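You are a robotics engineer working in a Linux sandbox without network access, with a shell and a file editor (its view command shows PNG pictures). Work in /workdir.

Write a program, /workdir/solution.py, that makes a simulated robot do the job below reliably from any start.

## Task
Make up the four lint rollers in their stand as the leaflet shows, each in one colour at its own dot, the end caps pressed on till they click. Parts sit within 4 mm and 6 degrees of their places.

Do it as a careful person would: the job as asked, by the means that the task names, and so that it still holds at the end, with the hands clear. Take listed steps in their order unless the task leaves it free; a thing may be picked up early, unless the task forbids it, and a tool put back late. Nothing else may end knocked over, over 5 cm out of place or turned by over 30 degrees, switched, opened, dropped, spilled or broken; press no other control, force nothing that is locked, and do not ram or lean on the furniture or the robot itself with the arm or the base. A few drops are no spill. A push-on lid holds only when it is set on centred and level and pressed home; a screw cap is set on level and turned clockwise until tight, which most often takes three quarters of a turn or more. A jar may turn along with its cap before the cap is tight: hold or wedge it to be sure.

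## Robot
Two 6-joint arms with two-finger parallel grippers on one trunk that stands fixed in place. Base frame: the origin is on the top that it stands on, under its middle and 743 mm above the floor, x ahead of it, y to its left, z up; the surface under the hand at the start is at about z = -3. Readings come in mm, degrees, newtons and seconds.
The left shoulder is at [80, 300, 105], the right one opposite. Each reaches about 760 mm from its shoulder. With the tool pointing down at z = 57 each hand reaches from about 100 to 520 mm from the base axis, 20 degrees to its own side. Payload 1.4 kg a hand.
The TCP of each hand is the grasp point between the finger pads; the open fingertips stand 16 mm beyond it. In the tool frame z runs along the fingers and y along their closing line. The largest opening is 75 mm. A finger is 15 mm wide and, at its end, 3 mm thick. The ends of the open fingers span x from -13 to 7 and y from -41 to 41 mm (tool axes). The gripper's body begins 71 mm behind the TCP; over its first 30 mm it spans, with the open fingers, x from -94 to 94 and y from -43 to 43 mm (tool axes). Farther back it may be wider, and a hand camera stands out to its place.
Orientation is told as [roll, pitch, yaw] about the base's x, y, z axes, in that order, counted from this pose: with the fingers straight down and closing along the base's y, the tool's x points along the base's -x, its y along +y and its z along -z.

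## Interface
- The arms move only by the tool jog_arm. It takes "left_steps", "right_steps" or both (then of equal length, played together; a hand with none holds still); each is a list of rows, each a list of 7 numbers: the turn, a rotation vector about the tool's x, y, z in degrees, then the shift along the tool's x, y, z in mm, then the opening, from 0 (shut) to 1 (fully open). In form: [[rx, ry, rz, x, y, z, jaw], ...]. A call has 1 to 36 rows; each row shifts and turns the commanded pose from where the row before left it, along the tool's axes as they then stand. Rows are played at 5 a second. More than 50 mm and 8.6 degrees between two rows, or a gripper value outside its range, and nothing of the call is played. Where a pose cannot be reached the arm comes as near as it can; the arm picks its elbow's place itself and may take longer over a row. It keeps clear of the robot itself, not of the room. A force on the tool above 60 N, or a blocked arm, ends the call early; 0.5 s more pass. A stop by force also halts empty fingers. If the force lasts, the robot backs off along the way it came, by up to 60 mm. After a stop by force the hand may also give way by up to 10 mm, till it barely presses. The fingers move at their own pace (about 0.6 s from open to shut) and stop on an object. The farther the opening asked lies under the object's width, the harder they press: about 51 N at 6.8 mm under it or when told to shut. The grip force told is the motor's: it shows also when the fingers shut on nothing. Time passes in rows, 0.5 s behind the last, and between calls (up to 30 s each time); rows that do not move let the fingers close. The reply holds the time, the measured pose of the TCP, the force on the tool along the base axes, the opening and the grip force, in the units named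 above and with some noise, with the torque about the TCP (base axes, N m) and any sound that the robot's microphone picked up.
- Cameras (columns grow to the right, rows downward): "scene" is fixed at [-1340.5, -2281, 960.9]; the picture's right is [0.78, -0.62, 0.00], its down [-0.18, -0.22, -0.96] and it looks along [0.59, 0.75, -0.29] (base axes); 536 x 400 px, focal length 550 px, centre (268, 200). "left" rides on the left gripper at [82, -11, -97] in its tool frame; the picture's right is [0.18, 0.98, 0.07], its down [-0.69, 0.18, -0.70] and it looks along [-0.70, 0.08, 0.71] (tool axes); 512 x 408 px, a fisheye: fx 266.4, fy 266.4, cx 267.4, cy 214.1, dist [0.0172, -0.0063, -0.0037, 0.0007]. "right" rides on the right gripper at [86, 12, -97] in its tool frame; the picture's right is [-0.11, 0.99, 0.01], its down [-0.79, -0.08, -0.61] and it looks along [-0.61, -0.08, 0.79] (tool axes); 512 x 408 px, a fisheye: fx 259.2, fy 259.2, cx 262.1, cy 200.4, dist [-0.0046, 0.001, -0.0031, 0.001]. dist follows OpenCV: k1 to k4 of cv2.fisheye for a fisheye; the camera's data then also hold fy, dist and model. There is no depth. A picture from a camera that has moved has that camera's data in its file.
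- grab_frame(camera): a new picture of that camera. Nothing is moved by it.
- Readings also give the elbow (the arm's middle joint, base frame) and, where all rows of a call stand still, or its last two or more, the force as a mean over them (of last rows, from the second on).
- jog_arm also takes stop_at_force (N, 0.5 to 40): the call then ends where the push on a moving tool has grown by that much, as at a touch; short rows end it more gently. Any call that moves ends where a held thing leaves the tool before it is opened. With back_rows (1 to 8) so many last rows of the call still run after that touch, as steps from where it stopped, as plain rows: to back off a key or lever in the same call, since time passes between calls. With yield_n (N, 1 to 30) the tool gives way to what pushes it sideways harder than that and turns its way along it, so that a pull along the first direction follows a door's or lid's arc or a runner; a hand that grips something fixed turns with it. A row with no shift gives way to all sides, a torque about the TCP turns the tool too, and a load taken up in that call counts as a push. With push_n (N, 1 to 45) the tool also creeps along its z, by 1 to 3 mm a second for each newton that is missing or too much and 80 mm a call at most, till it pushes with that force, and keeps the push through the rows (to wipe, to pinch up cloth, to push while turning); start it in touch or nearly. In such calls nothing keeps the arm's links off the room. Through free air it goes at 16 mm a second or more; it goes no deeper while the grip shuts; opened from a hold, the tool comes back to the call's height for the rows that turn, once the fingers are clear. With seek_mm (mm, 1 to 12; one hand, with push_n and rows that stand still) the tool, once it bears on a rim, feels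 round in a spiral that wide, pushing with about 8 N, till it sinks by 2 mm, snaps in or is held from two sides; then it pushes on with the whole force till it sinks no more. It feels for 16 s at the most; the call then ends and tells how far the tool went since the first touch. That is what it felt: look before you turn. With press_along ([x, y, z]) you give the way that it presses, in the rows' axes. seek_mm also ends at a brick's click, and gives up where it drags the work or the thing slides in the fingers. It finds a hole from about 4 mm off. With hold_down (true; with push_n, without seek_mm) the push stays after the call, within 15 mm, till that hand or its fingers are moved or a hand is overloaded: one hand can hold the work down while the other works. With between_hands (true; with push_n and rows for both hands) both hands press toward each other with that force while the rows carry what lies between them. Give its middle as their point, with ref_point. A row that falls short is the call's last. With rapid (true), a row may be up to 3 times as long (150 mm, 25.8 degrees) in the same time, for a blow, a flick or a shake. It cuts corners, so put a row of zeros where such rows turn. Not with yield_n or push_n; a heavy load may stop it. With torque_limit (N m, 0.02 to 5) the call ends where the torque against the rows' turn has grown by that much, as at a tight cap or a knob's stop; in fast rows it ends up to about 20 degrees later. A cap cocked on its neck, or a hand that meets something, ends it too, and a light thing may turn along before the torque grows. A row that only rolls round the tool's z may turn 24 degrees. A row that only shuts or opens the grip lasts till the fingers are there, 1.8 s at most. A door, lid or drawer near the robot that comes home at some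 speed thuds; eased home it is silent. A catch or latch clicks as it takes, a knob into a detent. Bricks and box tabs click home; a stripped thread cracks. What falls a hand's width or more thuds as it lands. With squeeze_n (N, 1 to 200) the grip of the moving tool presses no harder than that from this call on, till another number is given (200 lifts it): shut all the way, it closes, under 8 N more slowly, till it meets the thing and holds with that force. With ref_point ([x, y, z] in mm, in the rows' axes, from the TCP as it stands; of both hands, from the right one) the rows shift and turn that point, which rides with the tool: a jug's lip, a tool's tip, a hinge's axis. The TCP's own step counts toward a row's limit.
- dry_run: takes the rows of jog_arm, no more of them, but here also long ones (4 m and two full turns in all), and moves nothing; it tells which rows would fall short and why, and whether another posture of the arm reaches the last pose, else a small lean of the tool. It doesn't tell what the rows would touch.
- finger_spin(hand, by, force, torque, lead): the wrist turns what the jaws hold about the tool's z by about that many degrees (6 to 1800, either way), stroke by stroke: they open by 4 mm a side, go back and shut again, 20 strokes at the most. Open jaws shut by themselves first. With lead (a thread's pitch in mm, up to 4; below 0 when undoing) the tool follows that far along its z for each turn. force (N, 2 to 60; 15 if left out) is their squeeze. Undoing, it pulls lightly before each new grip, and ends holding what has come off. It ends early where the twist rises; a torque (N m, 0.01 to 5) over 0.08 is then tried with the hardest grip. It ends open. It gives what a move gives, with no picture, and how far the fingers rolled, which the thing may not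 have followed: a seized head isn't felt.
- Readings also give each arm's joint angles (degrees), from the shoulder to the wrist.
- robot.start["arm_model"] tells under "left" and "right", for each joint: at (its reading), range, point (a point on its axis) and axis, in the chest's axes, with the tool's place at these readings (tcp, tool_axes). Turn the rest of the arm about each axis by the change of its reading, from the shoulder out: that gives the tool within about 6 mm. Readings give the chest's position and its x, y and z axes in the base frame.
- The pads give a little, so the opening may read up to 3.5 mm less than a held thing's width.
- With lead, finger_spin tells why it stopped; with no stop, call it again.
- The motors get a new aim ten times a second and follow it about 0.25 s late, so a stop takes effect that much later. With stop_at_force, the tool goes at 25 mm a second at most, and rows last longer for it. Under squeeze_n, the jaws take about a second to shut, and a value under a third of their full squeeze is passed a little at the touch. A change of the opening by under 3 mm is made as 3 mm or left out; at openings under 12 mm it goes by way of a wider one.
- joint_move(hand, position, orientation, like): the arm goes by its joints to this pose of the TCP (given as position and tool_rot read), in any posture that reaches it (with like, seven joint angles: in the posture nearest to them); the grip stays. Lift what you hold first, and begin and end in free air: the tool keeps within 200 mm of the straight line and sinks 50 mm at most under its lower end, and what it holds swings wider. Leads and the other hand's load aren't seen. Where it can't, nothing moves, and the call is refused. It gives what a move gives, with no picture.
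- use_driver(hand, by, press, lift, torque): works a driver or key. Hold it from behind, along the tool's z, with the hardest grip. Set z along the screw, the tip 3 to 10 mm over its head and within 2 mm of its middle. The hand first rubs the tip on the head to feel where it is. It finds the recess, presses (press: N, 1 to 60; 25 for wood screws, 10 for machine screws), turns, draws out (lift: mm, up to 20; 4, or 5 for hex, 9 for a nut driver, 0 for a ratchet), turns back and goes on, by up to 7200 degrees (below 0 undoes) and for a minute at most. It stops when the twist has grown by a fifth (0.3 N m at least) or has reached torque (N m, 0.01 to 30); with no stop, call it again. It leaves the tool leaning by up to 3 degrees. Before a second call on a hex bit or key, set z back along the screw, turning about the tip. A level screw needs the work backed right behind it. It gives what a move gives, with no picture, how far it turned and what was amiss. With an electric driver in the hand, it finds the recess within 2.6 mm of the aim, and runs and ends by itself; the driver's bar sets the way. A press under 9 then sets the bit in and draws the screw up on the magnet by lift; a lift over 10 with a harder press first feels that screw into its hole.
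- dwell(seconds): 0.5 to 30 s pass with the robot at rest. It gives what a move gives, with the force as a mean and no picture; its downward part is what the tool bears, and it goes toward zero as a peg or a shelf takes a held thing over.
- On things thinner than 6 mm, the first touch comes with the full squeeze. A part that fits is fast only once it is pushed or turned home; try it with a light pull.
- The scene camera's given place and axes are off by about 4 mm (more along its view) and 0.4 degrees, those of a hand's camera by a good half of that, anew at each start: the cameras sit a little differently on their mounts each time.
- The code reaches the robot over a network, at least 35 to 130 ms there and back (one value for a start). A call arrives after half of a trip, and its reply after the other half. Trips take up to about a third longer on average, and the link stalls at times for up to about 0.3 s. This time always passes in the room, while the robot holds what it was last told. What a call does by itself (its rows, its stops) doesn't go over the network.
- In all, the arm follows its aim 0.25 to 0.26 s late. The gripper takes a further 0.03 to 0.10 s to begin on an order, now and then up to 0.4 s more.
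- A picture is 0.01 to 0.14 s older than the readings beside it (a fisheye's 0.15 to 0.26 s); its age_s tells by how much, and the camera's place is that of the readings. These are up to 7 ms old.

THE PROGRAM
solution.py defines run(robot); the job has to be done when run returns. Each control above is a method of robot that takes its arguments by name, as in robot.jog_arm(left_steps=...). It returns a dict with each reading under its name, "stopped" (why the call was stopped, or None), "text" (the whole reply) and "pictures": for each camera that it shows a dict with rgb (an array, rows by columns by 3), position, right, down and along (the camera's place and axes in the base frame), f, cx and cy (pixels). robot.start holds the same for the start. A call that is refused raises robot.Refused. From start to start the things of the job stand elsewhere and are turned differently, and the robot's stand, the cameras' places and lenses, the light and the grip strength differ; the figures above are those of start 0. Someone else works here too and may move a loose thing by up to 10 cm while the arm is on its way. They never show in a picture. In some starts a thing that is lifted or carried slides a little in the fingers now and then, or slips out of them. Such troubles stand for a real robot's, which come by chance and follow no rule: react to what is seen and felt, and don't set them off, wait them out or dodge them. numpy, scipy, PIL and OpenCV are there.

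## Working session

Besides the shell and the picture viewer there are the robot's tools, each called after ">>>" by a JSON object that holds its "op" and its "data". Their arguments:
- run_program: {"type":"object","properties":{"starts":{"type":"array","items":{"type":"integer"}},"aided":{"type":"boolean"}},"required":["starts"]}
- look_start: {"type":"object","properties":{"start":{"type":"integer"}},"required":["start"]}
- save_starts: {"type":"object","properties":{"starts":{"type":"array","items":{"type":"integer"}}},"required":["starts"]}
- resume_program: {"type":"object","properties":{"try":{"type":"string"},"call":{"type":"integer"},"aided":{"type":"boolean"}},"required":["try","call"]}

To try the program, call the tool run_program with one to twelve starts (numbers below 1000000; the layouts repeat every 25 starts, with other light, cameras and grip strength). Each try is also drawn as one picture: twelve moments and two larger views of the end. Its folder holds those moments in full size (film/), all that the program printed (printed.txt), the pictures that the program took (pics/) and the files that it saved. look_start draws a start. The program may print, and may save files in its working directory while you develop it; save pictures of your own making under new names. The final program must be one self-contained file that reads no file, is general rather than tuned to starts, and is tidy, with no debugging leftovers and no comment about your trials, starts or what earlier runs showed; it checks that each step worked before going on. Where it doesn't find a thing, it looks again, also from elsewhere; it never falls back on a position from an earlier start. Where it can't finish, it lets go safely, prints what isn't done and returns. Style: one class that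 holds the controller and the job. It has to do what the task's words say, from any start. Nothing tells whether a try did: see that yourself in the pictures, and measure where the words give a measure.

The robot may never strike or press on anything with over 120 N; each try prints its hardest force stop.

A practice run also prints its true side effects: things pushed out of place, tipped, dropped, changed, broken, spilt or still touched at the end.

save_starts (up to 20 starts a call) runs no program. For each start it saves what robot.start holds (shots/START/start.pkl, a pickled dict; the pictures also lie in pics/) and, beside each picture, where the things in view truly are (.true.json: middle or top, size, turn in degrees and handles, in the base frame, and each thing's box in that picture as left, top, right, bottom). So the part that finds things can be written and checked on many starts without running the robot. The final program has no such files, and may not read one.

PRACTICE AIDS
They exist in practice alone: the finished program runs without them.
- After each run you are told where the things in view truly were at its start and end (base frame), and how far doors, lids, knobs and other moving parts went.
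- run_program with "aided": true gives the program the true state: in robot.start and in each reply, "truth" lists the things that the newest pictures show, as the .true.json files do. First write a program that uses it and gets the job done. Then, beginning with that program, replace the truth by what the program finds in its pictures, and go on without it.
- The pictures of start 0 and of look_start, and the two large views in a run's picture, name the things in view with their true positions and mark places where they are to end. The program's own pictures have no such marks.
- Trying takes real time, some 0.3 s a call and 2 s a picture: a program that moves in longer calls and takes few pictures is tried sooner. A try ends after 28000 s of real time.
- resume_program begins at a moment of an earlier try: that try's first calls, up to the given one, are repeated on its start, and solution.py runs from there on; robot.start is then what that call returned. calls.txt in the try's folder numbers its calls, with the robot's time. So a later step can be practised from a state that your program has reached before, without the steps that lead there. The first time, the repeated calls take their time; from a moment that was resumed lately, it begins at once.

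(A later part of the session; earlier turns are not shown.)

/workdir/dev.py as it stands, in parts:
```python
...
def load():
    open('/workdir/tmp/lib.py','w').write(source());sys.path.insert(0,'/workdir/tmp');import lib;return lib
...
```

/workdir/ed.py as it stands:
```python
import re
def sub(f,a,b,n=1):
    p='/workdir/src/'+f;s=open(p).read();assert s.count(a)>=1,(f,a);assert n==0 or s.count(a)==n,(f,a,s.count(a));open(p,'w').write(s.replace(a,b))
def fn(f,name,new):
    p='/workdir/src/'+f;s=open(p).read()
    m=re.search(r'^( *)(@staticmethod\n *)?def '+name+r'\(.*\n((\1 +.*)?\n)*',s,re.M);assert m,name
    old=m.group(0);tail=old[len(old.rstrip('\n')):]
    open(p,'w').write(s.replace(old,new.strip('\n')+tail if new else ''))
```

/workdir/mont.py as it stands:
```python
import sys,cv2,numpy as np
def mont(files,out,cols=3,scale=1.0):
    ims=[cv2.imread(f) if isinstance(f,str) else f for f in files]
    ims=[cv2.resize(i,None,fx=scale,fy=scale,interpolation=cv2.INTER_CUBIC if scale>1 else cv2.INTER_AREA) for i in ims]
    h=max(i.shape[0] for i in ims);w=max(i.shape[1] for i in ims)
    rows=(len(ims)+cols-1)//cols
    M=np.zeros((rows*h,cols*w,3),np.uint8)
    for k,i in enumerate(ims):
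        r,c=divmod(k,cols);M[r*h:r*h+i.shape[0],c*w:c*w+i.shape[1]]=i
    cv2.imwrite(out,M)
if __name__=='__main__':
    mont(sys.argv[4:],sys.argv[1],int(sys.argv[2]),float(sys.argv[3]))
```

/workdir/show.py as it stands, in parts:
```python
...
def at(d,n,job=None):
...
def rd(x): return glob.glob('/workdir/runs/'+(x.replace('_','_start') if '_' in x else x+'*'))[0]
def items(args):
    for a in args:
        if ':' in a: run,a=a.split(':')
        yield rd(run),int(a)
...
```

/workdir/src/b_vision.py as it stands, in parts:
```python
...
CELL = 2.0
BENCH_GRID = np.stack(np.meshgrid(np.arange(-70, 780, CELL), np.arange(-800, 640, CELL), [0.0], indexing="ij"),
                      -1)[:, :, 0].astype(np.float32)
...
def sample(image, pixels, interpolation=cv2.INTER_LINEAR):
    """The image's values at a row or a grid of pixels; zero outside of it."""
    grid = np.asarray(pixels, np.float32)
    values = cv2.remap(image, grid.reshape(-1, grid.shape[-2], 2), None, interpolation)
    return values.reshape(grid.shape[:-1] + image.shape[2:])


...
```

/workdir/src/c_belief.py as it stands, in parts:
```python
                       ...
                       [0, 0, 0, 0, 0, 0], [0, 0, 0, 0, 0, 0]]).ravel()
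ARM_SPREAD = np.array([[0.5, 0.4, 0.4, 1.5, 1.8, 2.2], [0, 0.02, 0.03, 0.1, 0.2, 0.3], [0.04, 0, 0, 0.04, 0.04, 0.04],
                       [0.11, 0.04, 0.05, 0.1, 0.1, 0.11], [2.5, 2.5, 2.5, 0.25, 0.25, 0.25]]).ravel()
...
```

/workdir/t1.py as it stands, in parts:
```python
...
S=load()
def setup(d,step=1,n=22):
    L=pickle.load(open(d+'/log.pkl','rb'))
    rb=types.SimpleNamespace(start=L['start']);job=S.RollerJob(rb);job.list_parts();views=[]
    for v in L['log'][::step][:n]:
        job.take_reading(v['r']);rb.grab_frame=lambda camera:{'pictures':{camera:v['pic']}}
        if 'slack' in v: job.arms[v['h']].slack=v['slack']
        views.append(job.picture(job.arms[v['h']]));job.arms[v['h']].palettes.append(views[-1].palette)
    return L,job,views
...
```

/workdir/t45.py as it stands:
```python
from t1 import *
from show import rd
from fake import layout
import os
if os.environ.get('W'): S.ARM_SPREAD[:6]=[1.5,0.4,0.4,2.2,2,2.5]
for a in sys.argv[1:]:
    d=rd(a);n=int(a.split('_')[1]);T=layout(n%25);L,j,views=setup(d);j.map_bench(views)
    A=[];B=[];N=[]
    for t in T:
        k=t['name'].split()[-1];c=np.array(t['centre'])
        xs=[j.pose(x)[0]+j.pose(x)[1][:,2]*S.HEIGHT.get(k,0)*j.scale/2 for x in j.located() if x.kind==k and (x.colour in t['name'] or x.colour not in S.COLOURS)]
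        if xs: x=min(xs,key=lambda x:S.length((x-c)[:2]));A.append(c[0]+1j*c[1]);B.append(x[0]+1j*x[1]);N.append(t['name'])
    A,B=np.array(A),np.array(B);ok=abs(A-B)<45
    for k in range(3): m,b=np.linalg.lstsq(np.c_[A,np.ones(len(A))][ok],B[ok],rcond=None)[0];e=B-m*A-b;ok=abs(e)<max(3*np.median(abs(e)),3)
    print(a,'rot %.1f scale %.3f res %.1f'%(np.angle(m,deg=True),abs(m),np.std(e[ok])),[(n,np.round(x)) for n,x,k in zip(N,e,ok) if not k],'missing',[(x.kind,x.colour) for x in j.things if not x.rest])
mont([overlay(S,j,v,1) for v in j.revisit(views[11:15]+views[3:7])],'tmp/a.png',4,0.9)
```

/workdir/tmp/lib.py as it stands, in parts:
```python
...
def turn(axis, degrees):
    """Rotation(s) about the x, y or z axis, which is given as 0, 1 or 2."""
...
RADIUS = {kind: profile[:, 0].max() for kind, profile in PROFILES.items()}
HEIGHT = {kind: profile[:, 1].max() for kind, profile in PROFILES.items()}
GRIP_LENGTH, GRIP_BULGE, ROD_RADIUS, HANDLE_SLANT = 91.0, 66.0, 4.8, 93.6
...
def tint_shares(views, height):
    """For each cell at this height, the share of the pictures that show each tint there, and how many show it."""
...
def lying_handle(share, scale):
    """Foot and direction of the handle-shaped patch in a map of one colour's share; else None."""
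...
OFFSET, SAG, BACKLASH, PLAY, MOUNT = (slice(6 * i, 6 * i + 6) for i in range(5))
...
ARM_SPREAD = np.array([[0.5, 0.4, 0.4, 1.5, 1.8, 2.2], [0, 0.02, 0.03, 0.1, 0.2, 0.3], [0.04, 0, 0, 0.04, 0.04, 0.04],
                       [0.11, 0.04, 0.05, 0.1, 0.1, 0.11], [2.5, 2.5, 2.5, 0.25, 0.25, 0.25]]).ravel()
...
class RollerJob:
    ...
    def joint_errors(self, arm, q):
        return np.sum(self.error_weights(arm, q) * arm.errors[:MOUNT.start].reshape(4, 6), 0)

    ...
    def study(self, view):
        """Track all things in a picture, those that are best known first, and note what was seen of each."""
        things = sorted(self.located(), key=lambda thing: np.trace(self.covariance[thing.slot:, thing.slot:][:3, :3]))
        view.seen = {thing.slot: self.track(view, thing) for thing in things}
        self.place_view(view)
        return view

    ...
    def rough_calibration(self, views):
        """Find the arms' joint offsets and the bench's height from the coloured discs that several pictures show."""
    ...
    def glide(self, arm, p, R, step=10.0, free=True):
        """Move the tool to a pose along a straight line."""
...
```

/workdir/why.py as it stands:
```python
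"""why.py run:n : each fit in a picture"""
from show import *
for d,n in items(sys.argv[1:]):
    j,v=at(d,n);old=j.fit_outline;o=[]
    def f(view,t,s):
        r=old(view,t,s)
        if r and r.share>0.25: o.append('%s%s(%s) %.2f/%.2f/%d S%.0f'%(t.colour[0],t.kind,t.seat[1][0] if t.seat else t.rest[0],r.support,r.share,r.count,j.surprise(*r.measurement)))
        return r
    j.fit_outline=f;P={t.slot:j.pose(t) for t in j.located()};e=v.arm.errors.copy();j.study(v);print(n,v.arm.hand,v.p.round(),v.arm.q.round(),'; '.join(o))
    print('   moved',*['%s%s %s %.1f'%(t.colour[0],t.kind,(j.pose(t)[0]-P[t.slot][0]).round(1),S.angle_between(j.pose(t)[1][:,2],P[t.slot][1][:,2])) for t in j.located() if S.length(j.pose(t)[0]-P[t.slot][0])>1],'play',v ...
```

View /workdir/tmp/a.png

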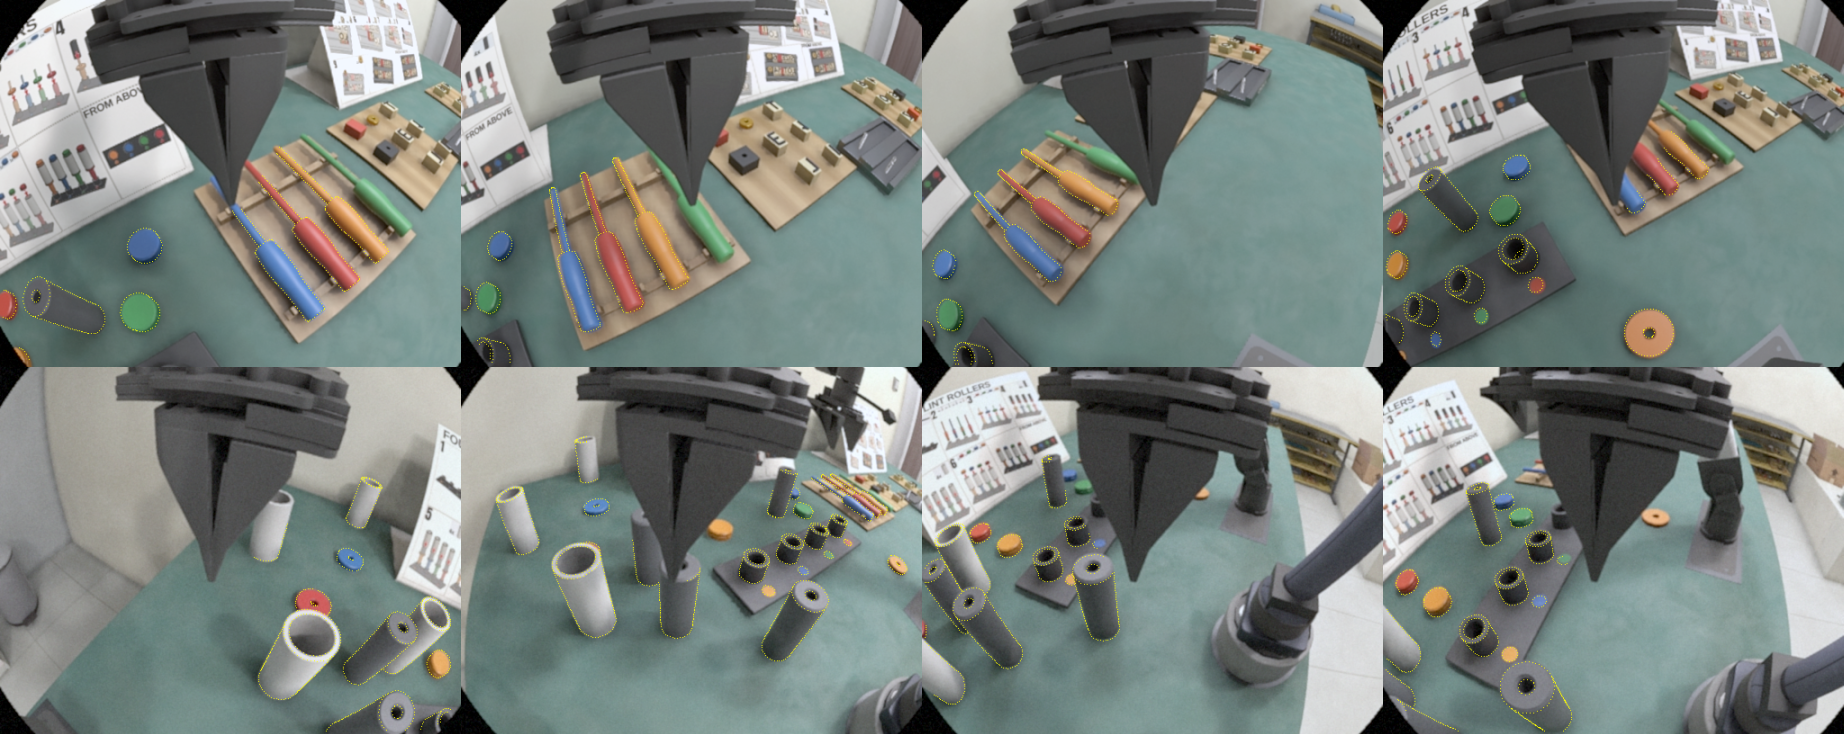

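```bash
cd /workdir && export OMP_NUM_THREADS=1; sed -n 1,136p src/b_vision.py; sed -n 211,323p src/b_vision.py
```

```text
# ---------------------------------------------------------------------------------------------------- pictures

# How much it counts if a thing of one tint (rows) shows another (columns), as it may in gloss, shade or cast light.
LIKENESS = np.array([[1, 0.25, 0, 0, 0, 0, 0], [0, 1, 0, 0, 0, 0, 0], [0, 0, 1, 0, 0, 0, 0],
                     [0.5, 0, 0.5, 1, 0.4, 0, 0], [0.5, 0, 0.6, 0.5, 1, 0, 0], [0.4, 0.6, 0.4, 0, 0, 1, 0],
                     [0.5, 0.4, 0, 0, 0, 0, 1]])
CELL = 2.0
BENCH_GRID = np.stack(np.meshgrid(np.arange(-70, 780, CELL), np.arange(-800, 640, CELL), [0.0], indexing="ij"),
                      -1)[:, :, 0].astype(np.float32)


def lens_stretch(lens, angle):
    k, square = lens["dist"], angle * angle
    return 1 + square * (k[0] + square * (k[1] + square * (k[2] + square * k[3])))


def project(lens, points):
    """Fisheye pixels of points that are given in the camera's frame."""
    out = np.hypot(points[..., 0], points[..., 1]) + 1e-9
    angle = np.minimum(np.arctan2(out, points[..., 2]), 1.4)
    stretch = angle * lens_stretch(lens, angle) / out
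    return points[..., :2] * stretch[..., None] * [lens["f"], lens["fy"]] + [lens["cx"], lens["cy"]]


def pixel_rays(lens, pixels):
    flat = (np.asarray(pixels, float) - [lens["cx"], lens["cy"]]) / [lens["f"], lens["fy"]]
    angle = out = length(flat)[..., None] + 1e-9
    for _ in range(10):
        angle = out / lens_stretch(lens, angle)
    return np.concatenate([flat * np.sin(angle) / out, np.cos(angle)], -1)


def pixels_of(view, points):
    return project(view.lens, (points - view.p) @ view.R)


def on_level(view, pixels, height):
    """Where the rays through these pixels meet the level plane at this height."""
    rays = pixel_rays(view.lens, pixels) @ view.R.T
    return view.p + rays * ((height - view.p[2]) / np.minimum(rays[..., 2:], -0.01))


def sample(image, pixels, interpolation=cv2.INTER_LINEAR):
    """The image's values at a row or a grid of pixels; zero outside of it."""
    grid = np.asarray(pixels, np.float32)
    values = cv2.remap(image, grid.reshape(-1, grid.shape[-2], 2), None, interpolation)
    return values.reshape(grid.shape[:-1] + image.shape[2:])


def develop(picture, mount, opening, palettes):
    """Balance a picture on the grey of the fingers, name each pixel's tint and mark where the room is seen.

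    A palette holds a picture's colour cast and the bench's tone; those of earlier pictures steady this one's.
    Glossy orange looks like wood: the tints count it as wood, the paints as orange.
    """
    image = picture["rgb"].astype(np.float32)
    gripper = np.zeros(image.shape[:2], np.uint8)
    for corners in gripper_pieces(opening):
        for face in corners[ConvexHull(corners).simplices]:
            border = np.linspace(face, np.roll(face, -1, 0), 8, axis=1).reshape(-1, 3)
            cv2.fillPoly(gripper, [project(picture, (border - mount[0]) @ mount[1]).round().astype(np.int32)], 1)
    rows, columns = np.indices(gripper.shape)
    radius = np.hypot(columns - picture["cx"], rows - picture["cy"]).astype(int)
    brightness = np.bincount(radius.ravel(), image.mean(2).ravel()) / np.maximum(np.bincount(radius.ravel()), 1)
    lit = radius < np.flatnonzero(brightness > 0.3 * brightness[200:240].mean())[-1] - 5
    lit[:3] = lit[-3:] = lit[:, :3] = lit[:, -3:] = False
    smooth = cv2.GaussianBlur(image, (0, 0), 0.9)
    fingers = smooth[(cv2.erode(gripper, np.ones((21, 21))) > 0) & lit]
    palette = Record(cast=np.median((fingers + 1) / (fingers.mean(1, keepdims=True) + 1), 0))
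    cast = np.median([each.cast for each in palettes + [palette]], 0)
    tone = np.log(smooth / cast + 4)
    warm, cold = tone[..., 0] - tone[..., 1], tone[..., 2] - tone[..., 1]
    room = lit & (cv2.dilate(gripper, np.ones((13, 13))) == 0)
    likely = room & (warm < -0.16) & (warm + cold > -0.8) & (cold < 0.15)
    palette.bench = np.vstack([np.column_stack([warm[likely], cold[likely]])[::1000], [-0.28, -0.07]])
    bench = np.median(np.vstack([each.bench for each in palettes + [palette]]), 0)
    hue = np.degrees(np.arctan2(-cold, warm))
    vivid = length(np.diff(np.sqrt(smooth / cast + 3), axis=2))
    vivid /= np.clip(np.median(vivid[likely]), 0.9, 1.7) if likely.sum() > 3000 else 1.2
    tints = np.zeros(gripper.shape, np.uint8)
    for tint, where in (("bench", warm * bench[0] + cold * bench[1] > 0.55 * bench @ bench),
                        ("wood", warm - cold > 0.3),
                        ("red", (np.abs(hue) <= 38) & ((warm > 0.45) | (vivid > 1.9))),
                        ("orange", (hue > 38) & (warm > 0.3) & (warm - cold > 0.88)),
                        ("green", (hue > 110) & (hue < 170) & (vivid > 1.65)),
                        ("green", (warm < -0.3) & (cold < -0.22) & (warm + cold < min(bench.sum() - 0.36, -0.78))),
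                        ("blue", (hue < -100) & (hue > -170) & ((cold > 0.3) | (vivid > 1.6)))):
        tints[where] = TINTS.index(tint)
    paints = np.where((tints == TINTS.index("wood")) & (vivid > 1.5), np.uint8(TINTS.index("orange")), tints)
    lens = {key: picture[key] for key in ("f", "fy", "cx", "cy", "dist")}
    return Record(lens=lens, image=image / cast, tints=tints, paints=paints, vivid=vivid, lit=lit.astype(np.uint8),
                  room=room.astype(np.uint8), dark=float(np.median(fingers)), palette=palette)


def edge_candidates(view, edge, reach):
    """For each outline point, the offsets along its normal of the likeliest edges, and how good they are."""
    steps = np.arange(-reach - 3, reach + 3.1, 0.5)
    line = edge.pixels[:, None] + steps[:, None] * edge.normals[:, None]
    along = edge.normals[:, None, ::-1] * [1, -1]
    colours = cv2.blur(sum(sample(view.image, line + k * along) for k in (-1.2, 0, 1.2)) / 3, (3, 1))
    change = np.roll(colours, -2, 1) - np.roll(colours, 2, 1)
    slope = length(change - 0.55 * change.mean(2, keepdims=True))
    contrast = slope / (colours.mean(2) + 12)
    own = LIKENESS[edge.tints[:, None], sample(view.paints, line, cv2.INTER_NEAREST)]
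    inside = np.maximum(np.roll(own, 4, 1), np.roll(own, 6, 1))
    outside = np.minimum(np.roll(own, -4, 1), np.roll(own, -5, 1)) == 1
    vivid = sample(view.vivid, line)
    doubt = np.where(edge.tints[:, None] == TINTS.index("grey"), np.where(edge.creases, 1.0, 0.7)[:, None],
                     np.roll(vivid, -5, 1) < 0.75 * np.roll(vivid, 5, 1))
    before, after = np.roll(slope, 1, 1), np.roll(slope, -1, 1)
    peak = (slope >= before) & (slope > after) & (contrast > 0.05) & (np.abs(steps) <= reach)
    merit = peak * inside * np.where(outside, doubt, 1) * contrast / (contrast + 0.12)
    offsets = steps + 0.25 * (after - before) / np.maximum(2 * slope - before - after, 1e-6)
    best = np.argsort(-merit, 1)[:, :4]
    merit = np.take_along_axis(merit, best, 1)
    return np.where(merit > 0, np.take_along_axis(offsets, best, 1), 0), merit


def own_paint(view, edge, offsets=0):
    """Which points of an outline, moved outward by the offsets, have the thing's own paint just inside."""
    inward = np.subtract(offsets, [[1.5], [3]])[..., None] * edge.normals
    return (sample(view.paints, edge.pixels + inward, cv2.INTER_NEAREST) == edge.tints).any(0)


def match_edges(jacobian, offsets, merit, starts, widths):
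    """The change, in standard deviations, that lays the outline best onto the edges, and each point's edge."""
    change = starts
    for width in widths:
        miss = offsets - (change @ jacobian.T)[..., None]
        fit = merit * np.exp(-0.5 * (miss / width) ** 2)
        weights = fit.max(2)
        chosen = offsets[np.arange(len(offsets)), fit.argmax(2)]
        weighted = jacobian.T * (4 * weights / width ** 2)[:, None]
        change = np.linalg.solve(weighted @ jacobian + np.eye(starts.shape[1]), weighted @ chosen[..., None])[..., 0]
    best = np.argmax(weights.sum(1) - 0.1 * np.sum(change ** 2, 1))
    return change[best], chosen[best], weights[best]
def tint_shares(views, height):
    """For each cell at this height, the share of the pictures that show each tint there, and how many show it."""
    counts = np.zeros((len(TINTS),) + BENCH_GRID.shape[:2], np.float32)
    for view in views:
        pixels, seen = plan_view(view, height)
        counts += (sample(view.tints, pixels, cv2.INTER_NEAREST) == np.arange(len(TINTS))[:, None, None]) & seen
    total = counts.sum(0)
    return dict(zip(TINTS, counts / np.maximum(total, 1))), total


def lying_handle(share, scale):
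    """Foot and direction of the handle-shaped patch in a map of one colour's share; else None."""
    mask = cv2.morphologyEx((share > 0.5).astype(np.uint8), cv2.MORPH_CLOSE, np.ones((3, 3)))
    count, labels = cv2.connectedComponents(mask)
    for label in range(1, count):
        points = BENCH_GRID[labels == label].astype(float)
        if len(points) * CELL ** 2 < 1500:
            continue
        middle = points.mean(0)
        axis = np.linalg.svd(points - middle, full_matrices=False)[2][0]
        axis *= np.sign(np.sum(((points - middle) @ axis) ** 3))
        along = (points - middle) @ axis
        if 0.7 < np.ptp(along) / (HEIGHT["handle"] * scale) < 1.2:
            return middle + axis * along.min(), axis
    return None


def upright_tubes(views, bench, scale):
    """Likely places of upright cores and refills, best first: their rims coincide when seen at their own height."""
    top = bench + HEIGHT["core"] * scale
    slopes, count = np.zeros((2,) + BENCH_GRID.shape[:2], np.float32), 0
    for view in views:
        pixels, seen = plan_view(view, top)
        slope = np.array(np.gradient(sample(np.log(view.image.mean(2) + 8), pixels)))
        slopes += seen * slope / (np.hypot(*slope) + 0.06)
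        count = count + seen
    slopes /= count + 0.7
    grey = np.min([cv2.blur(np.where(seen > 0, shares["grey"], 0.8).astype(np.float32), (9, 9))
                   for shares, seen in (tint_shares(views, height) for height in (top - 5, (top + bench) / 2))], 0)
    offsets = np.mgrid[-15:16, -15:16] * CELL
    distance = np.hypot(*offsets) + 1e-9

    def rim(radius):
        band = np.exp(-0.5 * ((distance - radius * scale) / 1.3) ** 2)
        return sum(cv2.filter2D(slopes[i], -1, band * offsets[i] / distance / band.sum()) for i in (0, 1))

    scores = {"core": rim(PROFILES["core"][0, 0]), "refill": (rim(PROFILES["refill"][0, 0] - 0.7)
                                                                - rim(RADIUS["refill"] + 0.7)) / 1.5}
    found = []
    for kind, score in scores.items():
        score = score * (grey > 0.75)
        for cell in np.argwhere((score > 0.15) & (score == cv2.dilate(score, np.ones((15, 15))))):
            found.append((score[tuple(cell)], kind, BENCH_GRID[tuple(cell)] + Z * bench))
    return [(kind, place) for _, kind, place in sorted(found, key=lambda entry: -entry[0])]


def lying_tubes(views, kind, bench, scale):
    """Likely feet and directions of a core or refill that has fallen over, best first: grey patches of its size."""
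    radius, half = RADIUS[kind] * scale, HEIGHT[kind] * scale / 2
    shares, seen = tint_shares(views, bench + radius)
    grey = np.where(seen > 0, shares["grey"] ** 2, 0.5).astype(np.float32)
    frames, scores = turn(2, np.arange(0, 180, 6)), []
    for frame in frames:
        along, across = np.abs(np.tensordot(frame[:2, :2].T, np.mgrid[-35:36, -35:36] * CELL, 1))
        outside = np.maximum(along - half, across - radius)
        body, border = outside < 0, np.abs(outside - 6) < 4
        scores.append(cv2.filter2D(grey, -1, body / body.sum() - border / border.sum()))
    score, heading = np.max(scores, 0), np.argmax(scores, 0)
    cells = map(tuple, np.argwhere((score > 0.3) & (score == cv2.dilate(score, np.ones((15, 15))))))
    return [(BENCH_GRID[cell] + Z * (bench + radius) - half * frames[heading[cell], :, 0], frames[heading[cell], :, 0])
            for cell in sorted(cells, key=lambda cell: -score[cell])[:6]]


def leaflet_boxes(views, bench, tubes):
    """Boxes round the leaflets that lean back behind the work, from the straight edges where they meet the bench."""
    paper, bare = np.zeros((2,) + BENCH_GRID.shape[:2])
    for view in views:
        pixels, seen = plan_view(view, bench)
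        free = np.ones_like(view.room)
        for tube in tubes:
            rims = [tube + turn(2, np.arange(0, 360, 30)) @ [28, 0, height] for height in (0, 55, 110)]
            cv2.fillConvexPoly(free, cv2.convexHull(pixels_of(view, np.vstack(rims)).astype(np.int32)), 0)
        seen &= sample(free, pixels, cv2.INTER_NEAREST) > 0
        tints = sample(view.tints, pixels, cv2.INTER_NEAREST)
        paper += seen & (tints == TINTS.index("grey")) & (sample(view.image.mean(2), pixels) > 2 * view.dark)
        bare += seen & (tints == TINTS.index("bench"))
    bare, paper = bare > 0.25 * paper, paper > 4 * bare
    front = BENCH_GRID[paper & np.roll(paper, -3, 0) & ~np.roll(paper, 1, 0) & np.roll(bare, 4, 0)].astype(float)
    front = front[front[:, 0] > 330]
    boxes = []
    while len(front) > 25:
        normals = turn(2, np.arange(-35, 35.1, 0.5)) @ X
        depths = (normals @ front.T / 2).astype(int) + 400
        votes = np.array([np.convolve(np.bincount(row, minlength=1200), np.ones(3), "same") for row in depths])
        i, depth = np.unravel_index(votes.argmax(), votes.shape)
        if votes[i, depth] < 25:
            break
        normal, along = normals[i], np.cross(Z, normals[i])
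        on_line = front[np.abs(depths[i] - depth) <= 1]
        front = front[np.abs(depths[i] - depth) > 5]
        origin = normal * np.mean(on_line @ normal)
        spots = np.arange(-900, 700, 4.0)
        behind = origin + 12 * normal + spots[:, None] * along
        gaps = spots[sample(cv2.blur(bare.astype(np.float32), (5, 5)),
                            (behind - BENCH_GRID[0, 0])[:, 1::-1] / CELL) > 0.6]
        gaps = np.r_[spots[0], gaps, spots[-1]]
        for k in np.flatnonzero(np.histogram(on_line @ along, gaps)[0] >= 12):
            R = np.column_stack([normal, along, Z]) @ turn(1, 31)
            half = np.array([60, (gaps[k + 1] - gaps[k]) / 2, 175])
            boxes.append((origin + Z * bench + along * (gaps[k] + half[1]) + R @ (half * [1, 0, 1]), R, half))
    return boxes
```

```bash
cd /workdir && export OMP_NUM_THREADS=1; cat > t47.py <<'E'
from t1 import *
from show import rd
ims=[]
for a in sys.argv[1:]:
    L,j,views=setup(rd(a));j.rough_calibration(views);sh,tot=S.tint_shares(views,j.bench+25*j.scale)
    im=np.dstack([sh['blue'],sh['green']+0.6*sh['orange'],sh['red']+sh['orange']])+0.15*sh['bench'][...,None]
    ims.append(cv2.resize((np.clip(im[100:330,90:300],0,1)*255).astype(np.uint8),None,fx=2,fy=2,interpolation=0))
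    print([S.lying_handle(sh[c],j.scale) is not None for c in S.COLOURS])
    v=views[11];pal=np.array([[128,128,128],[60,80,0],[90,140,180],[0,0,255],[0,140,255],[0,255,0],[255,0,0]],np.uint8);ims.append(cv2.resize(pal[v.tints][::-1,::-1][100:380,200:456],(420,460),interpolation=0))
mont(ims,'tmp/a.png',4,1)
E
timeout 500 python t47.py 026_9 026_11
```

```text
[True, True, False, True]
[True, True, True, True]
```

View /workdir/tmp/a.png

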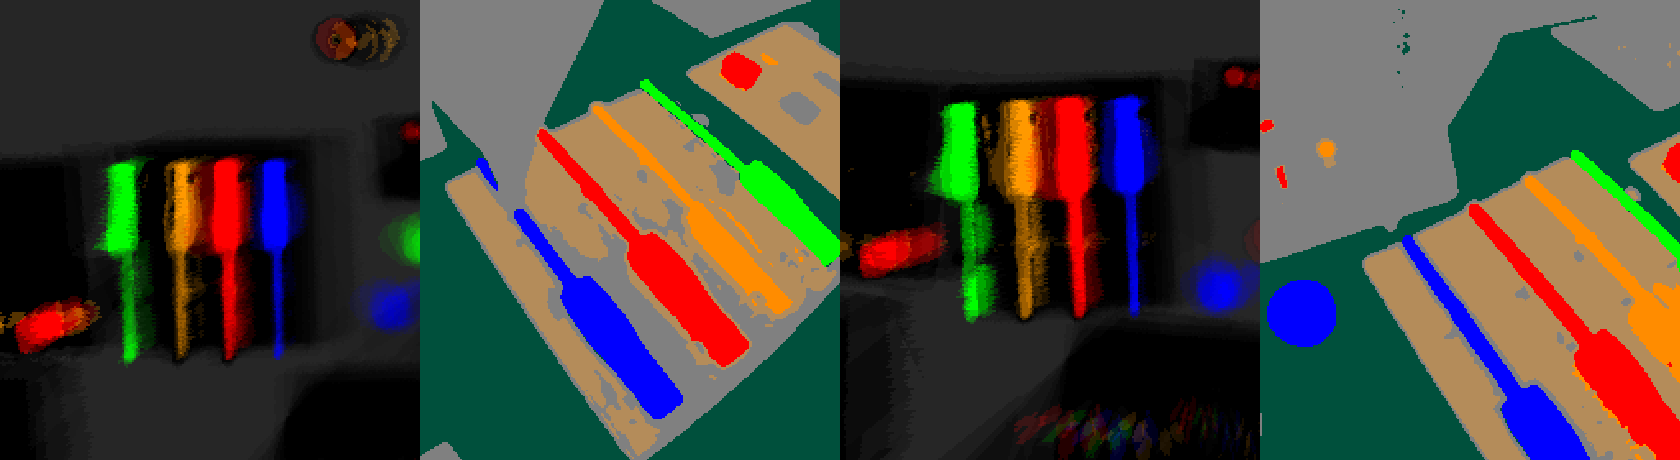

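```bash
cd /workdir && export OMP_NUM_THREADS=1; cp -r src tmp/src_026; cat > e1.py <<'E'
from ed import *
fn('b_vision.py','lying_handle','''
def lying_handle(share, scale):
    """Foot and direction of the patch that is most like a handle in a map of one colour's share; else None."""
    feet = BENCH_GRID[(cv2.blur(share, (5, 5)) > 0.4) & (np.indices(share.shape).sum(0) % 2 == 0)][:3000, None]
    frames, score = turn(2, np.arange(0, 360, 1.5)), np.zeros((len(feet), 1))
    if not len(feet):
        return None
    probes = [(-6, 0, -2), (HEIGHT["handle"] + 6, 0, -2)]
    for along in np.linspace(4, HEIGHT["handle"] - 4, 18):
        radius = RADIUS["handle"] if along < GRIP_LENGTH else ROD_RADIUS
        probes += [(along, side * (radius - 4.5 * weight), weight) for side in (1, -1) for weight in (1, -1)]
    for along, across, weight in probes:
        cells = (feet + frames @ [along, across, 0] * scale - BENCH_GRID[0, 0])[..., 1::-1] / CELL
        score = score + weight / 36 * sample(share, cells)
    foot, heading = np.unravel_index(score.argmax(), score.shape)
    return (feet[foot, 0].astype(float), frames[heading, :, 0]) if score.max() > 0.35 else None
''')
sub('c_belief.py','[[0.5, 0.4, 0.4, 1.5, 1.8, 2.2]','[[1.5, 0.4, 0.4, 2.2, 2.0, 2.5]')
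E
python e1.py; sed -i '$d' t45.py; timeout 570 python t45.py 026_11 026_9 024_0 024_2 024_4 026_5 026_7 026_8 026_10 026_12 026_13
```

```text
026_11 rot 1.7 scale 0.992 res 0.8 [] missing []
026_9 rot -2.6 scale 0.996 res 0.6 [] missing [('ring', 'green')]
024_0 rot 1.5 scale 0.998 res 0.6 [] missing []
024_2 rot -0.6 scale 0.996 res 0.6 [] missing []
024_4 rot 0.5 scale 0.997 res 0.8 [('roller core', np.complex128(-6-1j))] missing []
026_5 rot 1.2 scale 0.997 res 0.6 [] missing []
026_7 rot -0.7 scale 1.000 res 0.7 [('roller core', np.complex128(-14+69j))] missing [('core', 'grey')]
026_8 rot 0.2 scale 1.001 res 1.0 [] missing []
026_10 rot 0.4 scale 1.000 res 0.6 [('roller core', np.complex128(126-101j))] missing [('core', 'grey')]
026_12 rot 1.0 scale 1.003 res 0.6 [] missing [('cap', 'red')]
026_13 rot -0.8 scale 0.991 res 0.7 [] missing []
```

```bash
cd /workdir && cat > st.py <<'E'
"""st.py batch...: engage attempts per move"""
import re,glob,sys
for b in sys.argv[1:]:
  for d in sorted(glob.glob(f'/workdir/runs/{b}_start*')):
    t=open(d+'/log.txt').read();o={}
    for m in re.split(r'(?m)^(?=\d+ (?:MOVE|PRESS))',t)[1:]:
        h=m.split()
        if h[1]=='MOVE' and "('" in m.split('\n')[0]:
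            n=len(re.findall(r'over mouth.*\n.*over mouth.*\n.*glide.*\n.*over mouth',m))
            o.setdefault(h[4][1:4],[]).append(str(n)+('@'+h[0] if n>2 else ''))
    print(d[14:],*['%s %s'%(k,','.join(v)) for k,v in o.items()],sep=' | ')
E
python st.py 024 026
```

```text
024_start0 | han 2,1,5@157,2,7@289,1 | rin 1,1,1,1 | cor 0,0,0,1,1,1,1 | ref 1,1,1,1 | cap 1,1,1,1
024_start2 | han 2,2,2,1,3@253 | rin 1,1,1,1 | cor 1,1,1,1 | ref 1,1,1,1 | cap 1,1,1,1
024_start4 | han 1,1,1,5@185,1 | rin 1,0,1,1,1 | cor 1,2,2,2 | ref 1,1,1,1 | cap 1,1,1,1
024_start5 | han 3@78,4@136,1,0,0
026_start10 | han 1,1,1,1 | rin 1,1,1,1 | cor 2,1,1,1 | ref 1,1,1,1 | cap 1,1,1,1
026_start11 | han 1,13@178,1,1,1 | rin 1,1,0,1,1 | cor 1,1,1,1 | ref 1,1,1,1 | cap 1,1,1,1
026_start12 | han 1,0,5@127,1,3@250,1 | rin 1,1,1,1 | cor 1,1,1,1 | ref 1,1,1,1 | cap 1,1,1,1
026_start13 | han 1,2,1,1,1,1 | rin 1,1,1,1 | cor 1,1,1,1 | ref 1,1,1,0,1 | cap 1,0,1,5@961,1
026_start5 | han 2,5@127,1,1 | rin 1,1,1,1 | cor 1,1,1,1 | ref 1,1,1,1 | cap 1,1,1,1
026_start7 | han 3@82,1,1,1,1,1 | rin 0,1,1,1,1 | cor 1,1,1,1 | ref 1,1,1,1 | cap 1,1,1,1
026_start8 | han 2,2,8@171,5@278 | rin 1,1,1,1 | cor 1,14@600,2,1,1 | ref 1,1,1,1 | cap 1,1,1,1
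026_start9 | han 1,1,2,1,1,1 | rin 1,0,1,1,0
```

```bash
cd /workdir && awk '$1>=178 && $1<=262' runs/026_start11/log.txt | sed 's/  */ /g; s/(.| held., //' | cut -c1-130 | grep -v "glide.*err" | head -75; awk '$1>=200 && $1<=222' runs/026_start11/log.txt | sed 's/  */ /g' | grep glide
```

```text
178 look right seen 8 missed
178 over mouth -28.7 [-0.46 2.03]
178 over mouth -28.7 [-0.46 2.03]
178 placed 1.3260520521568018 [-0.46 2.03 -0.01] tilt 0.3
178 MOVE t=244 real=240 rhandle left ('handle', 'red') merit 4.3 lean 65 h 70 slide 0 [123. -9. 13.] [-70. 26. 16. -18. 0. -0.]
186 look left seen 9 missed
191 look left seen 10 missed
194 jaws [ 0 35] 27.3 33.5
197 look left seen 12 missed True) [62.21 -0.2 31.81] [-0.91 0. -0.42]
201 look left seen 5 missed True) [61.76 -0.22 33.44] [-0.9 0. -0.45]
204 look left seen 6 missed True) [61.85 -0.26 33.14] [-0.9 0. -0.44]
205 look right seen 7 missed True) [62.26 -0.38 32.09] [-0.91 0. -0.43]
207 over mouth 4.3 [-0.54 -1.96]
209 over mouth 4.5 [2.82 1.19]
211 over mouth 3.7 [2.32 1.23]
213 over mouth 2.9 [0.45 0.28]
213 over mouth 2.9 [0.45 0.28]
214 over mouth -3.4 [ 0.69 -3.55]
217 look left seen 6 missed True) [62.27 -0.24 32.35] [-0.9 0. -0.43]
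219 look left seen 6 missed True) [62.22 -0.21 32.52] [-0.9 0. -0.43]
220 look right seen 7 missed True) [62.52 -0.3 31.69] [-0.91 0. -0.42]
222 over mouth 1.9 [0.62 1.39]
224 over mouth 0.8 [-0.08 0.14]
224 over mouth 0.8 [-0.08 0.14]
225 over mouth -4.2 [ 0.12 -2.47]
228 look left seen 6 missed True) [62.38 -0.21 31.96] [-0.91 0. -0.42]
230 look left seen 6 missed True) [62.38 -0.19 32. ] [-0.91 0. -0.43]
231 look right seen 7 missed True) [62.47 -0.24 31.85] [-0.91 0. -0.42]
233 over mouth 3.0 [-0.69 -1.01]
233 over mouth 3.0 [-0.69 -1.01]
234 over mouth -4.3 [-0.42 -2.85]
237 look left seen 5 missed True) [62.56 -0.15 31.73] [-0.91 0. -0.42]
239 look left seen 6 missed True) [62.53 -0.13 31.83] [-0.91 0. -0.42]
240 look right seen 7 missed True) [62.65 -0.18 31.51] [-0.91 0. -0.41]
242 over mouth 2.0 [0.87 0.88]
242 over mouth 2.0 [0.87 0.88]
243 over mouth -3.2 [ 0.91 -2.7 ]
246 look left seen 5 missed True) [61.51 -0.22 32.21] [-0.91 0. -0.42]
248 look left seen 5 missed True) [61.52 -0.21 32.16] [-0.91 0. -0.41]
249 look right seen 7 missed True) [61.66 -0.27 31.91] [-0.91 0. -0.41]
251 over mouth 1.6 [-0.37 -0.32]
251 over mouth 1.6 [-0.37 -0.32]
252 over mouth -3.2 [ 0.13 -3.18]
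255 look left seen 6 missed True) [62.8 -0.17 31.28] [-0.91 0. -0.41]
257 look left seen 6 missed True) [62.74 -0.15 31.51] [-0.91 0. -0.42]
258 look right seen 7 missed True) [62.78 -0.17 31.44] [-0.91 0. -0.41]
260 over mouth 3.2 [ 1.95 -0.44]
260 over mouth 3.2 [ 1.95 -0.44]
261 over mouth -2.6 [ 0.62 -3.16]
202 glide [ 251.8 -227.1 119. ] err [-0.2 -1. 0.7] F [-1.1, 3.7, -1.1]
206 glide [ 256. -225.9 120.6] err [-5. -1.5 -2.8] F [1.0, -4.0, 0.4]
207 glide [ 252.2 -227.3 112.6] err [-0.6 -1.9 1.3] F [0.4, -1.0, 1.7]
208 glide [ 256. -225.9 120.6] err [ 0.3 -2.6 -0.7] F [-0.5, 0.0, -2.0]
209 glide [ 252.4 -226.3 112.6] err [2.6 0.3 1.5] F [1.6, -3.6, -1.2]
210 glide [ 256. -225.9 120.6] err [-0.1 -1.5 1.3] F [0.4, -0.8, -2.3]
211 glide [ 251. -226.9 112.6] err [3.2 0.9 0.7] F [0.7, 0.7, 1.6]
212 glide [ 256. -225.9 120.6] err [-1.8 -0.8 0.8] F [-0.5, 0.1, -1.0]
213 glide [ 249.9 -227.5 112.6] err [ 2.8 1.1 -0.2] F [1.2, -0.2, 0.9]
214 glide [ 252.5 -226.5 98.6] err [ 0. -2.5 7.5] F [-1.5, 2.7, 4.7]
215 glide [ 252.2 -227.3 118.6] err [-0.9 1.2 0.1] F [-0.2, -0.3, -1.9]
221 glide [ 256.2 -226.1 120.5] err [-1.8 0.2 -1.7] F [-1.6, 3.7, -0.9]
222 glide [ 250. -227.8 112.5] err [ 3.1 1.8 -1.1] F [0.4, 0.2, 0.7]
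```

```bash
cd /workdir && export OMP_NUM_THREADS=1; awk '$1>=263 && $1<=365' runs/026_start11/log.txt | sed 's/  */ /g; s/(.| held., //' | cut -c1-130 | grep -v "glide.*err\|look" | uniq -c | awk '{if($1==2||p){print; p=($1==2)}}' | head -30; cat zoom.py; python why.py 026_11:204 205 231; K=2 TOP=60 python show.py 026_11:230 231
```

```text
      2 271 over mouth 1.8 [-0.53 2.21]
      1 272 over mouth -3.9 [ 0.15 -1.9 ]
      2 280 over mouth 1.3 [-0.32 -1.17]
      1 281 over mouth -3.5 [-0.6 -2.66]
      2 289 over mouth 4.2 [2.1 0.31]
      1 290 over mouth -1.6 [ 1.63 -3.91]
      2 306 over mouth 2.5 [-0.87 1.49]
      1 307 over mouth -3.1 [-0.31 -1.91]
      2 317 over mouth 2.6 [ 1.33 -2.27]
      1 318 over mouth -0.7 [ 1.57 -4.83]
      2 334 over mouth 3.3 [0.15 2.38]
      1 335 over mouth -3.5 [ 0.41 -1.44]
      2 345 over mouth 4.1 [-2.44 -1.56]
      1 346 over mouth -11.2 [-2.35 -1.63]
      2 348 over mouth -10.0 [-1.29 -1.51]
      1 350 jaws [43.6] 43.2 0.0
      2 354 over mouth -29.2 [-0.65 -1.46]
      1 354 placed 0.8329890025204874 [-0.65 -1.46 0.01] tilt 0.5
"""zoom.py run:n ... : close-up round the foot of the held thing (or env T=kind,colour)"""
from show import *
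ims=[];W=int(os.environ.get('W',50));k=int(os.environ.get('K',5))
for d,n in items(sys.argv[1:]):
    j,v=at(d,n);j.study(v);t=j.part(*os.environ['T'].split(',')) if 'T' in os.environ else [a.held for a in j.arms.values() if a.held][0]
    u=S.pixels_of(v,j.pose(t)[0]+S.Z*float(os.environ.get('UP',0)));im=np.pad(overlay(S,j,v,k)[::-1,::-1],((W*k,W*k),(W*k,W*k),(0,0)));x,y=(np.clip(u,0,[511,407])*k).astype(int)
    im=im[y:y+2*W*k,x:x+2*W*k][::-1,::-1].copy();cv2.putText(im,str(n),(5,20),0,0.7,(0,0,255),2);ims.append(im)
mont(ims,'tmp/a.png',min(len(ims),int(os.environ.get('C',3))),1)
204 left [ 199. -114.   86.] [-72.  24.   8.  -9.   1.   0.] rring(s) 0.88/0.51/36 S1; bcap(s) 0.94/1.00/45 S4; bhandle(l) 0.83/0.87/120 S3; ohandle(l) 0.91/0.62/68 S2; ghandle(l) 0.62/0.39/26 S2; rhandle(h) 0.85/0.66/172 S0
   moved play [ 0.09  0.02  0.05  0.07 -0.03  0.19] off [ 1.58 -0.42  0.1   1.7  -0.67 -0.53] mount [ 1.62  2.6  -0.95  0.18 -0.38  0.05]
205 right [ 100. -370.  220.] [-30. -30.  29.  77. -11. -40.] ocap(s) 0.86/0.64/18 S17; rring(s) 0.69/1.00/29 S20; bhandle(l) 0.99/1.00/141 S12; ohandle(l) 0.85/1.00/120 S7; ghandle(l) 0.73/0.83/82 S9; rhandle(h) 0.97/0.69/133 S21; bstand(s) 0.77/0.88/247 S27
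   moved rhandle [-0.7  1.   0.1] 1.1 play [ 0.03 -0.01 -0.08 -0.36 -0.13  0.09] off [ 1.4  -0.23 -0.78 -1.75 -1.66  1.15] mount [ 2.13  0.9  -1.15  0.2  -0.38 -0.11]
231 right [ 100. -370.  219.] [-30. -30.  29.  77. -11. -40.] ocap(s) 1.00/0.61/20 S5; rring(s) 0.74/1.00/31 S10; bhandle(l) 0.99/1.00/141 S3; ohandle(l) 0.87/1.00/123 S8; ghandle(l) 0.73/0.83/82 S4; bstand(s) 0.77/0.88/245 S19; rhandle(h) 0.98/0.70/138 S12
   moved play [ 0.06 -0.01 -0.08 -0.38 -0.12  0.14] off [ 1.4  -0.3  -0.73 -1.76 -1.67  1.16] mount [ 2.04  0.93 -0.97  0.21 -0.38 -0.11]
```

View /workdir/tmp/a.png

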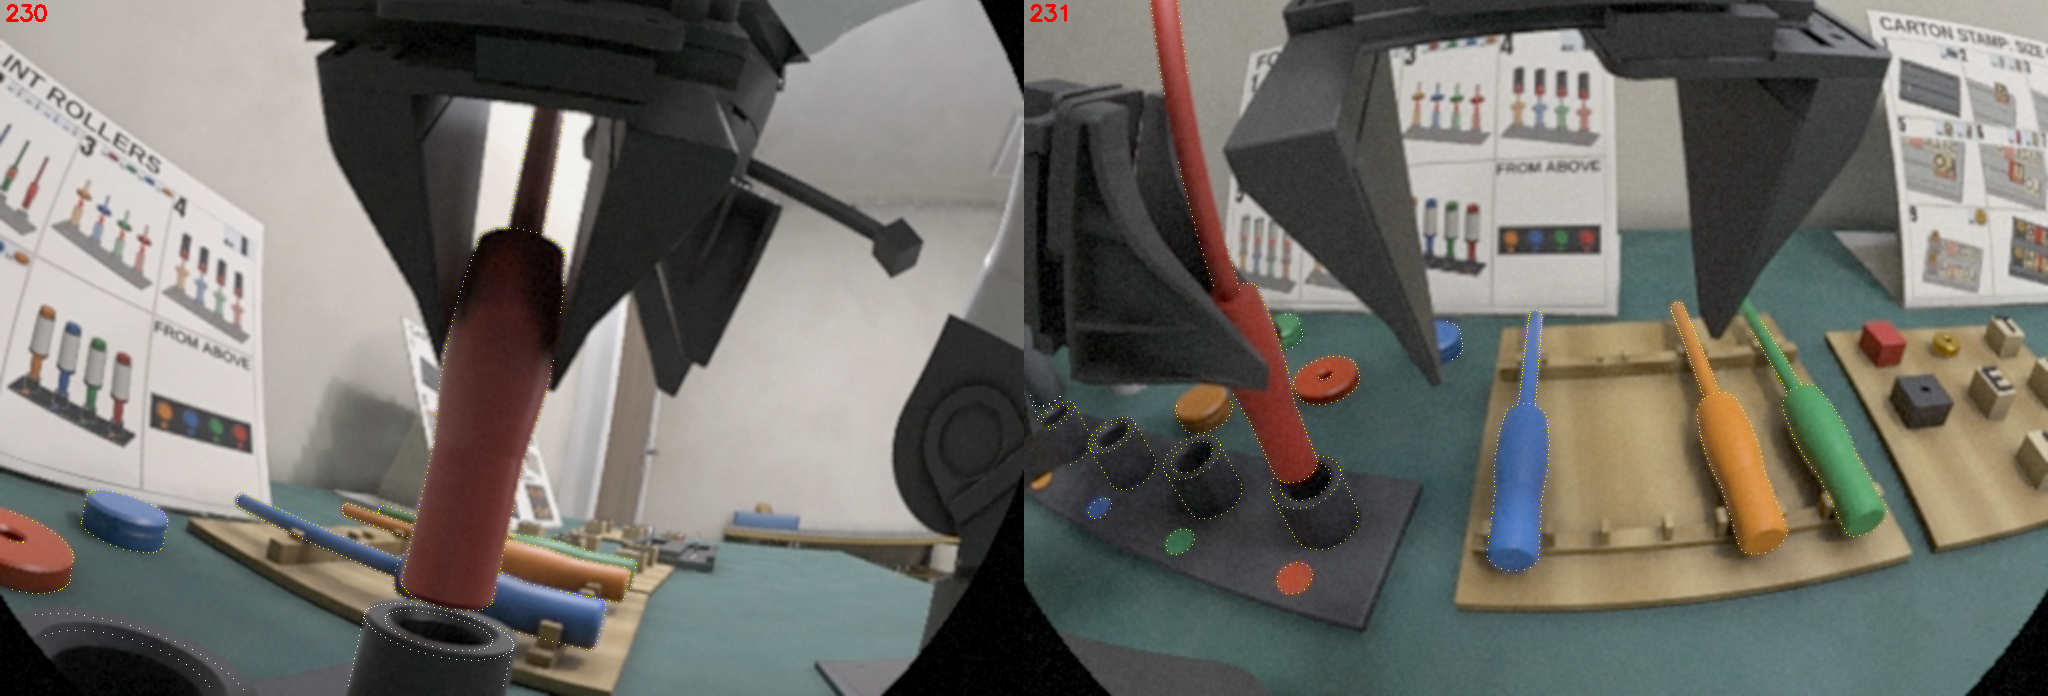

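```bash
cd /workdir && export OMP_NUM_THREADS=1; python why.py 026_8:622 625 626 636 637| cut -c1-520; cat > t48.py <<'E'
"""surprise of the first well supported fit in pictures taken after a big move, with the correction of the camera"""
from show import *
rows=[]
for a in sys.argv[1:]:
    d=rd(a);last={}
    for f in sorted(glob.glob(d+'/v*.pkl')):
        st,h,pic=pickle.load(open(f,'rb'));q=st['arms'][h].q
        big=h not in last or abs(q-last[h]).max()>25;last[h]=q
        if not big: continue
        j,v=at(d,int(f[-8:-4]));arm=v.arm;sp=slice(arm.slot+S.PLAY.start,arm.slot+S.PLAY.stop)
        j.covariance[sp,sp]+=np.diag((5*S.ARM_SPREAD[S.PLAY])**2);j.study(v);n=sum(x is True for x in v.seen.values())
        if n>=5: rows.append((a,h,int(f[-8:-4]),n,q,j.joint_errors(arm,q),arm.errors[S.PLAY].copy(),arm.slack))
    r=np.array([x[6] for x in rows if x[0]==a]);print(a,len(r),'rms',np.sqrt((r**2).mean(0)),'p95',np.percentile(abs(r),95,axis=0))
pickle.dump(rows,open('tmp/play_%s.pkl'%sys.argv[1],'wb'))
E
(timeout 560 python t48.py 026_8 026_11 026_13 & timeout 560 python t48.py 026_9 026_12 024_0; wait)
```

```text
622 right [ 156. -180.  314.] [ 41. -26.   1.  67.  22.  24.] ohandle(o) 1.00/0.28/41 S3; gcore(s) 0.88/0.51/36 S13; gcore(h) 0.92/0.91/174 S14; gcore(b) 0.49/0.45/34 S2
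   moved play [-0.01 -0.01  0.    0.02  0.06 -0.  ] off [ 0.36  0.02 -0.73  0.25  0.88 -3.71] mount [ 0.88  2.29 -0.33 -0.02 -0.47 -0.68]
625 right [ 157. -180.  312.] [ 39. -24.   1.  68.  20.  23.] ohandle(o) 1.00/0.35/51 S5; gcore(s) 0.95/0.44/42 S9; bcap(s) 1.00/0.44/16 S5; gcap(s) 0.81/0.79/22 S2; gcore(s) 0.84/0.62/42 S8; gcore(h) 0.92/0.92/175 S4; gcore(b) 0.53/0.53/44 S6
   moved play [ 0.08  0.    0.03  0.   -0.01  0.02] off [ 0.36  0.02 -0.72  0.25  0.88 -3.71] mount [ 0.89  2.28 -0.34 -0.02 -0.47 -0.69]
626 left [341. 167. 305.] [-27.  16. -38.  72.  36.  36.] ohandle(o) 0.81/0.39/47 S5; gcore(s) 0.82/0.78/60 S5; gcap(s) 0.97/1.00/31 S12; grefill(s) 0.96/0.37/49 S17; grefill(s) 0.96/0.40/45 S11; bring(b) 0.78/0.56/21 S5; gcore(h) 0.86/0.85/63 S55; gcore(h) 0.88/0.69/65 S94; grefill(s) 0.92/0.72/66 S25; gcore(b) 0.67/0.87/68 S73; gcore(b) 0.66/0.89/69 S86
   moved gcore [ 1.4  0.7 -0.4] 2.1 gcore [-4.  -5.7 -1. ] 3.5 play [-0.14 -0.02 -0.04  0.    0.07  0.11] off [ 0.12  0.74 -1.8   1.31 -0.21  0.56] mount [ 3.34  2.65 -1.74 -0.06  0.03  0.07]
636 left [341. 167. 305.] [-27.  16. -38.  72.  36.  36.] ohandle(o) 0.84/0.39/49 S5; gcore(s) 0.81/0.78/59 S19; gcap(s) 0.97/1.00/31 S1; grefill(s) 0.96/0.38/50 S5; gcore(h) 0.89/0.85/67 S41; gcore(h) 0.93/0.69/70 S89; grefill(s) 0.98/0.40/46 S6; bring(b) 0.79/0.58/22 S2; grefill(s) 0.96/0.72/69 S27; gcore(b) 0.66/0.89/69 S2
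   moved gcore [-2.5 -6.5 -1.9] 4.7 play [-0.14 -0.03 -0.05  0.01  0.07  0.13] off [ 0.11  0.74 -1.8   1.29 -0.22  0.56] mount [ 3.31  2.67 -1.79 -0.05  0.03  0.07]
637 left [341. 167. 305.] [-27.  16. -38.  72.  36.  36.] ohandle(o) 0.84/0.39/49 S5; gcore(s) 0.81/0.78/59 S19; gcap(s) 0.97/1.00/31 S1; grefill(s) 0.96/0.38/50 S5; gcore(h) 0.89/0.85/67 S41; gcore(h) 0.93/0.69/70 S89; grefill(s) 0.98/0.40/46 S6; bring(b) 0.79/0.58/22 S2; grefill(s) 0.96/0.72/69 S27; gcore(b) 0.66/0.89/69 S2
   moved gcore [-2.5 -6.5 -1.9] 4.7 play [-0.14 -0.03 -0.05  0.01  0.07  0.13] off [ 0.11  0.74 -1.8   1.29 -0.22  0.56] mount [ 3.31  2.67 -1.79 -0.05  0.03  0.07]
026_9 43 rms [0.32 0.17 0.19 0.28 0.36 0.38] p95 [0.57 0.32 0.4  0.56 0.6  0.87]
026_12 46 rms [0.28 0.21 0.24 0.38 0.39 0.33] p95 [0.5  0.41 0.49 0.65 0.76 0.62]
024_0 63 rms [0.36 0.22 0.2  0.29 0.35 0.3 ] p95 [0.97 0.49 0.37 0.59 0.64 0.59]
026_8 57 rms [0.21 0.16 0.24 0.29 0.27 0.27] p95 [0.36 0.35 0.45 0.63 0.45 0.62]
026_11 71 rms [0.3  0.18 0.22 0.36 0.32 0.36] p95 [0.7  0.33 0.5  0.62 0.61 0.87]
026_13 55 rms [0.33 0.19 0.26 0.24 0.26 0.32] p95 [0.66 0.38 0.49 0.51 0.49 0.71]
```

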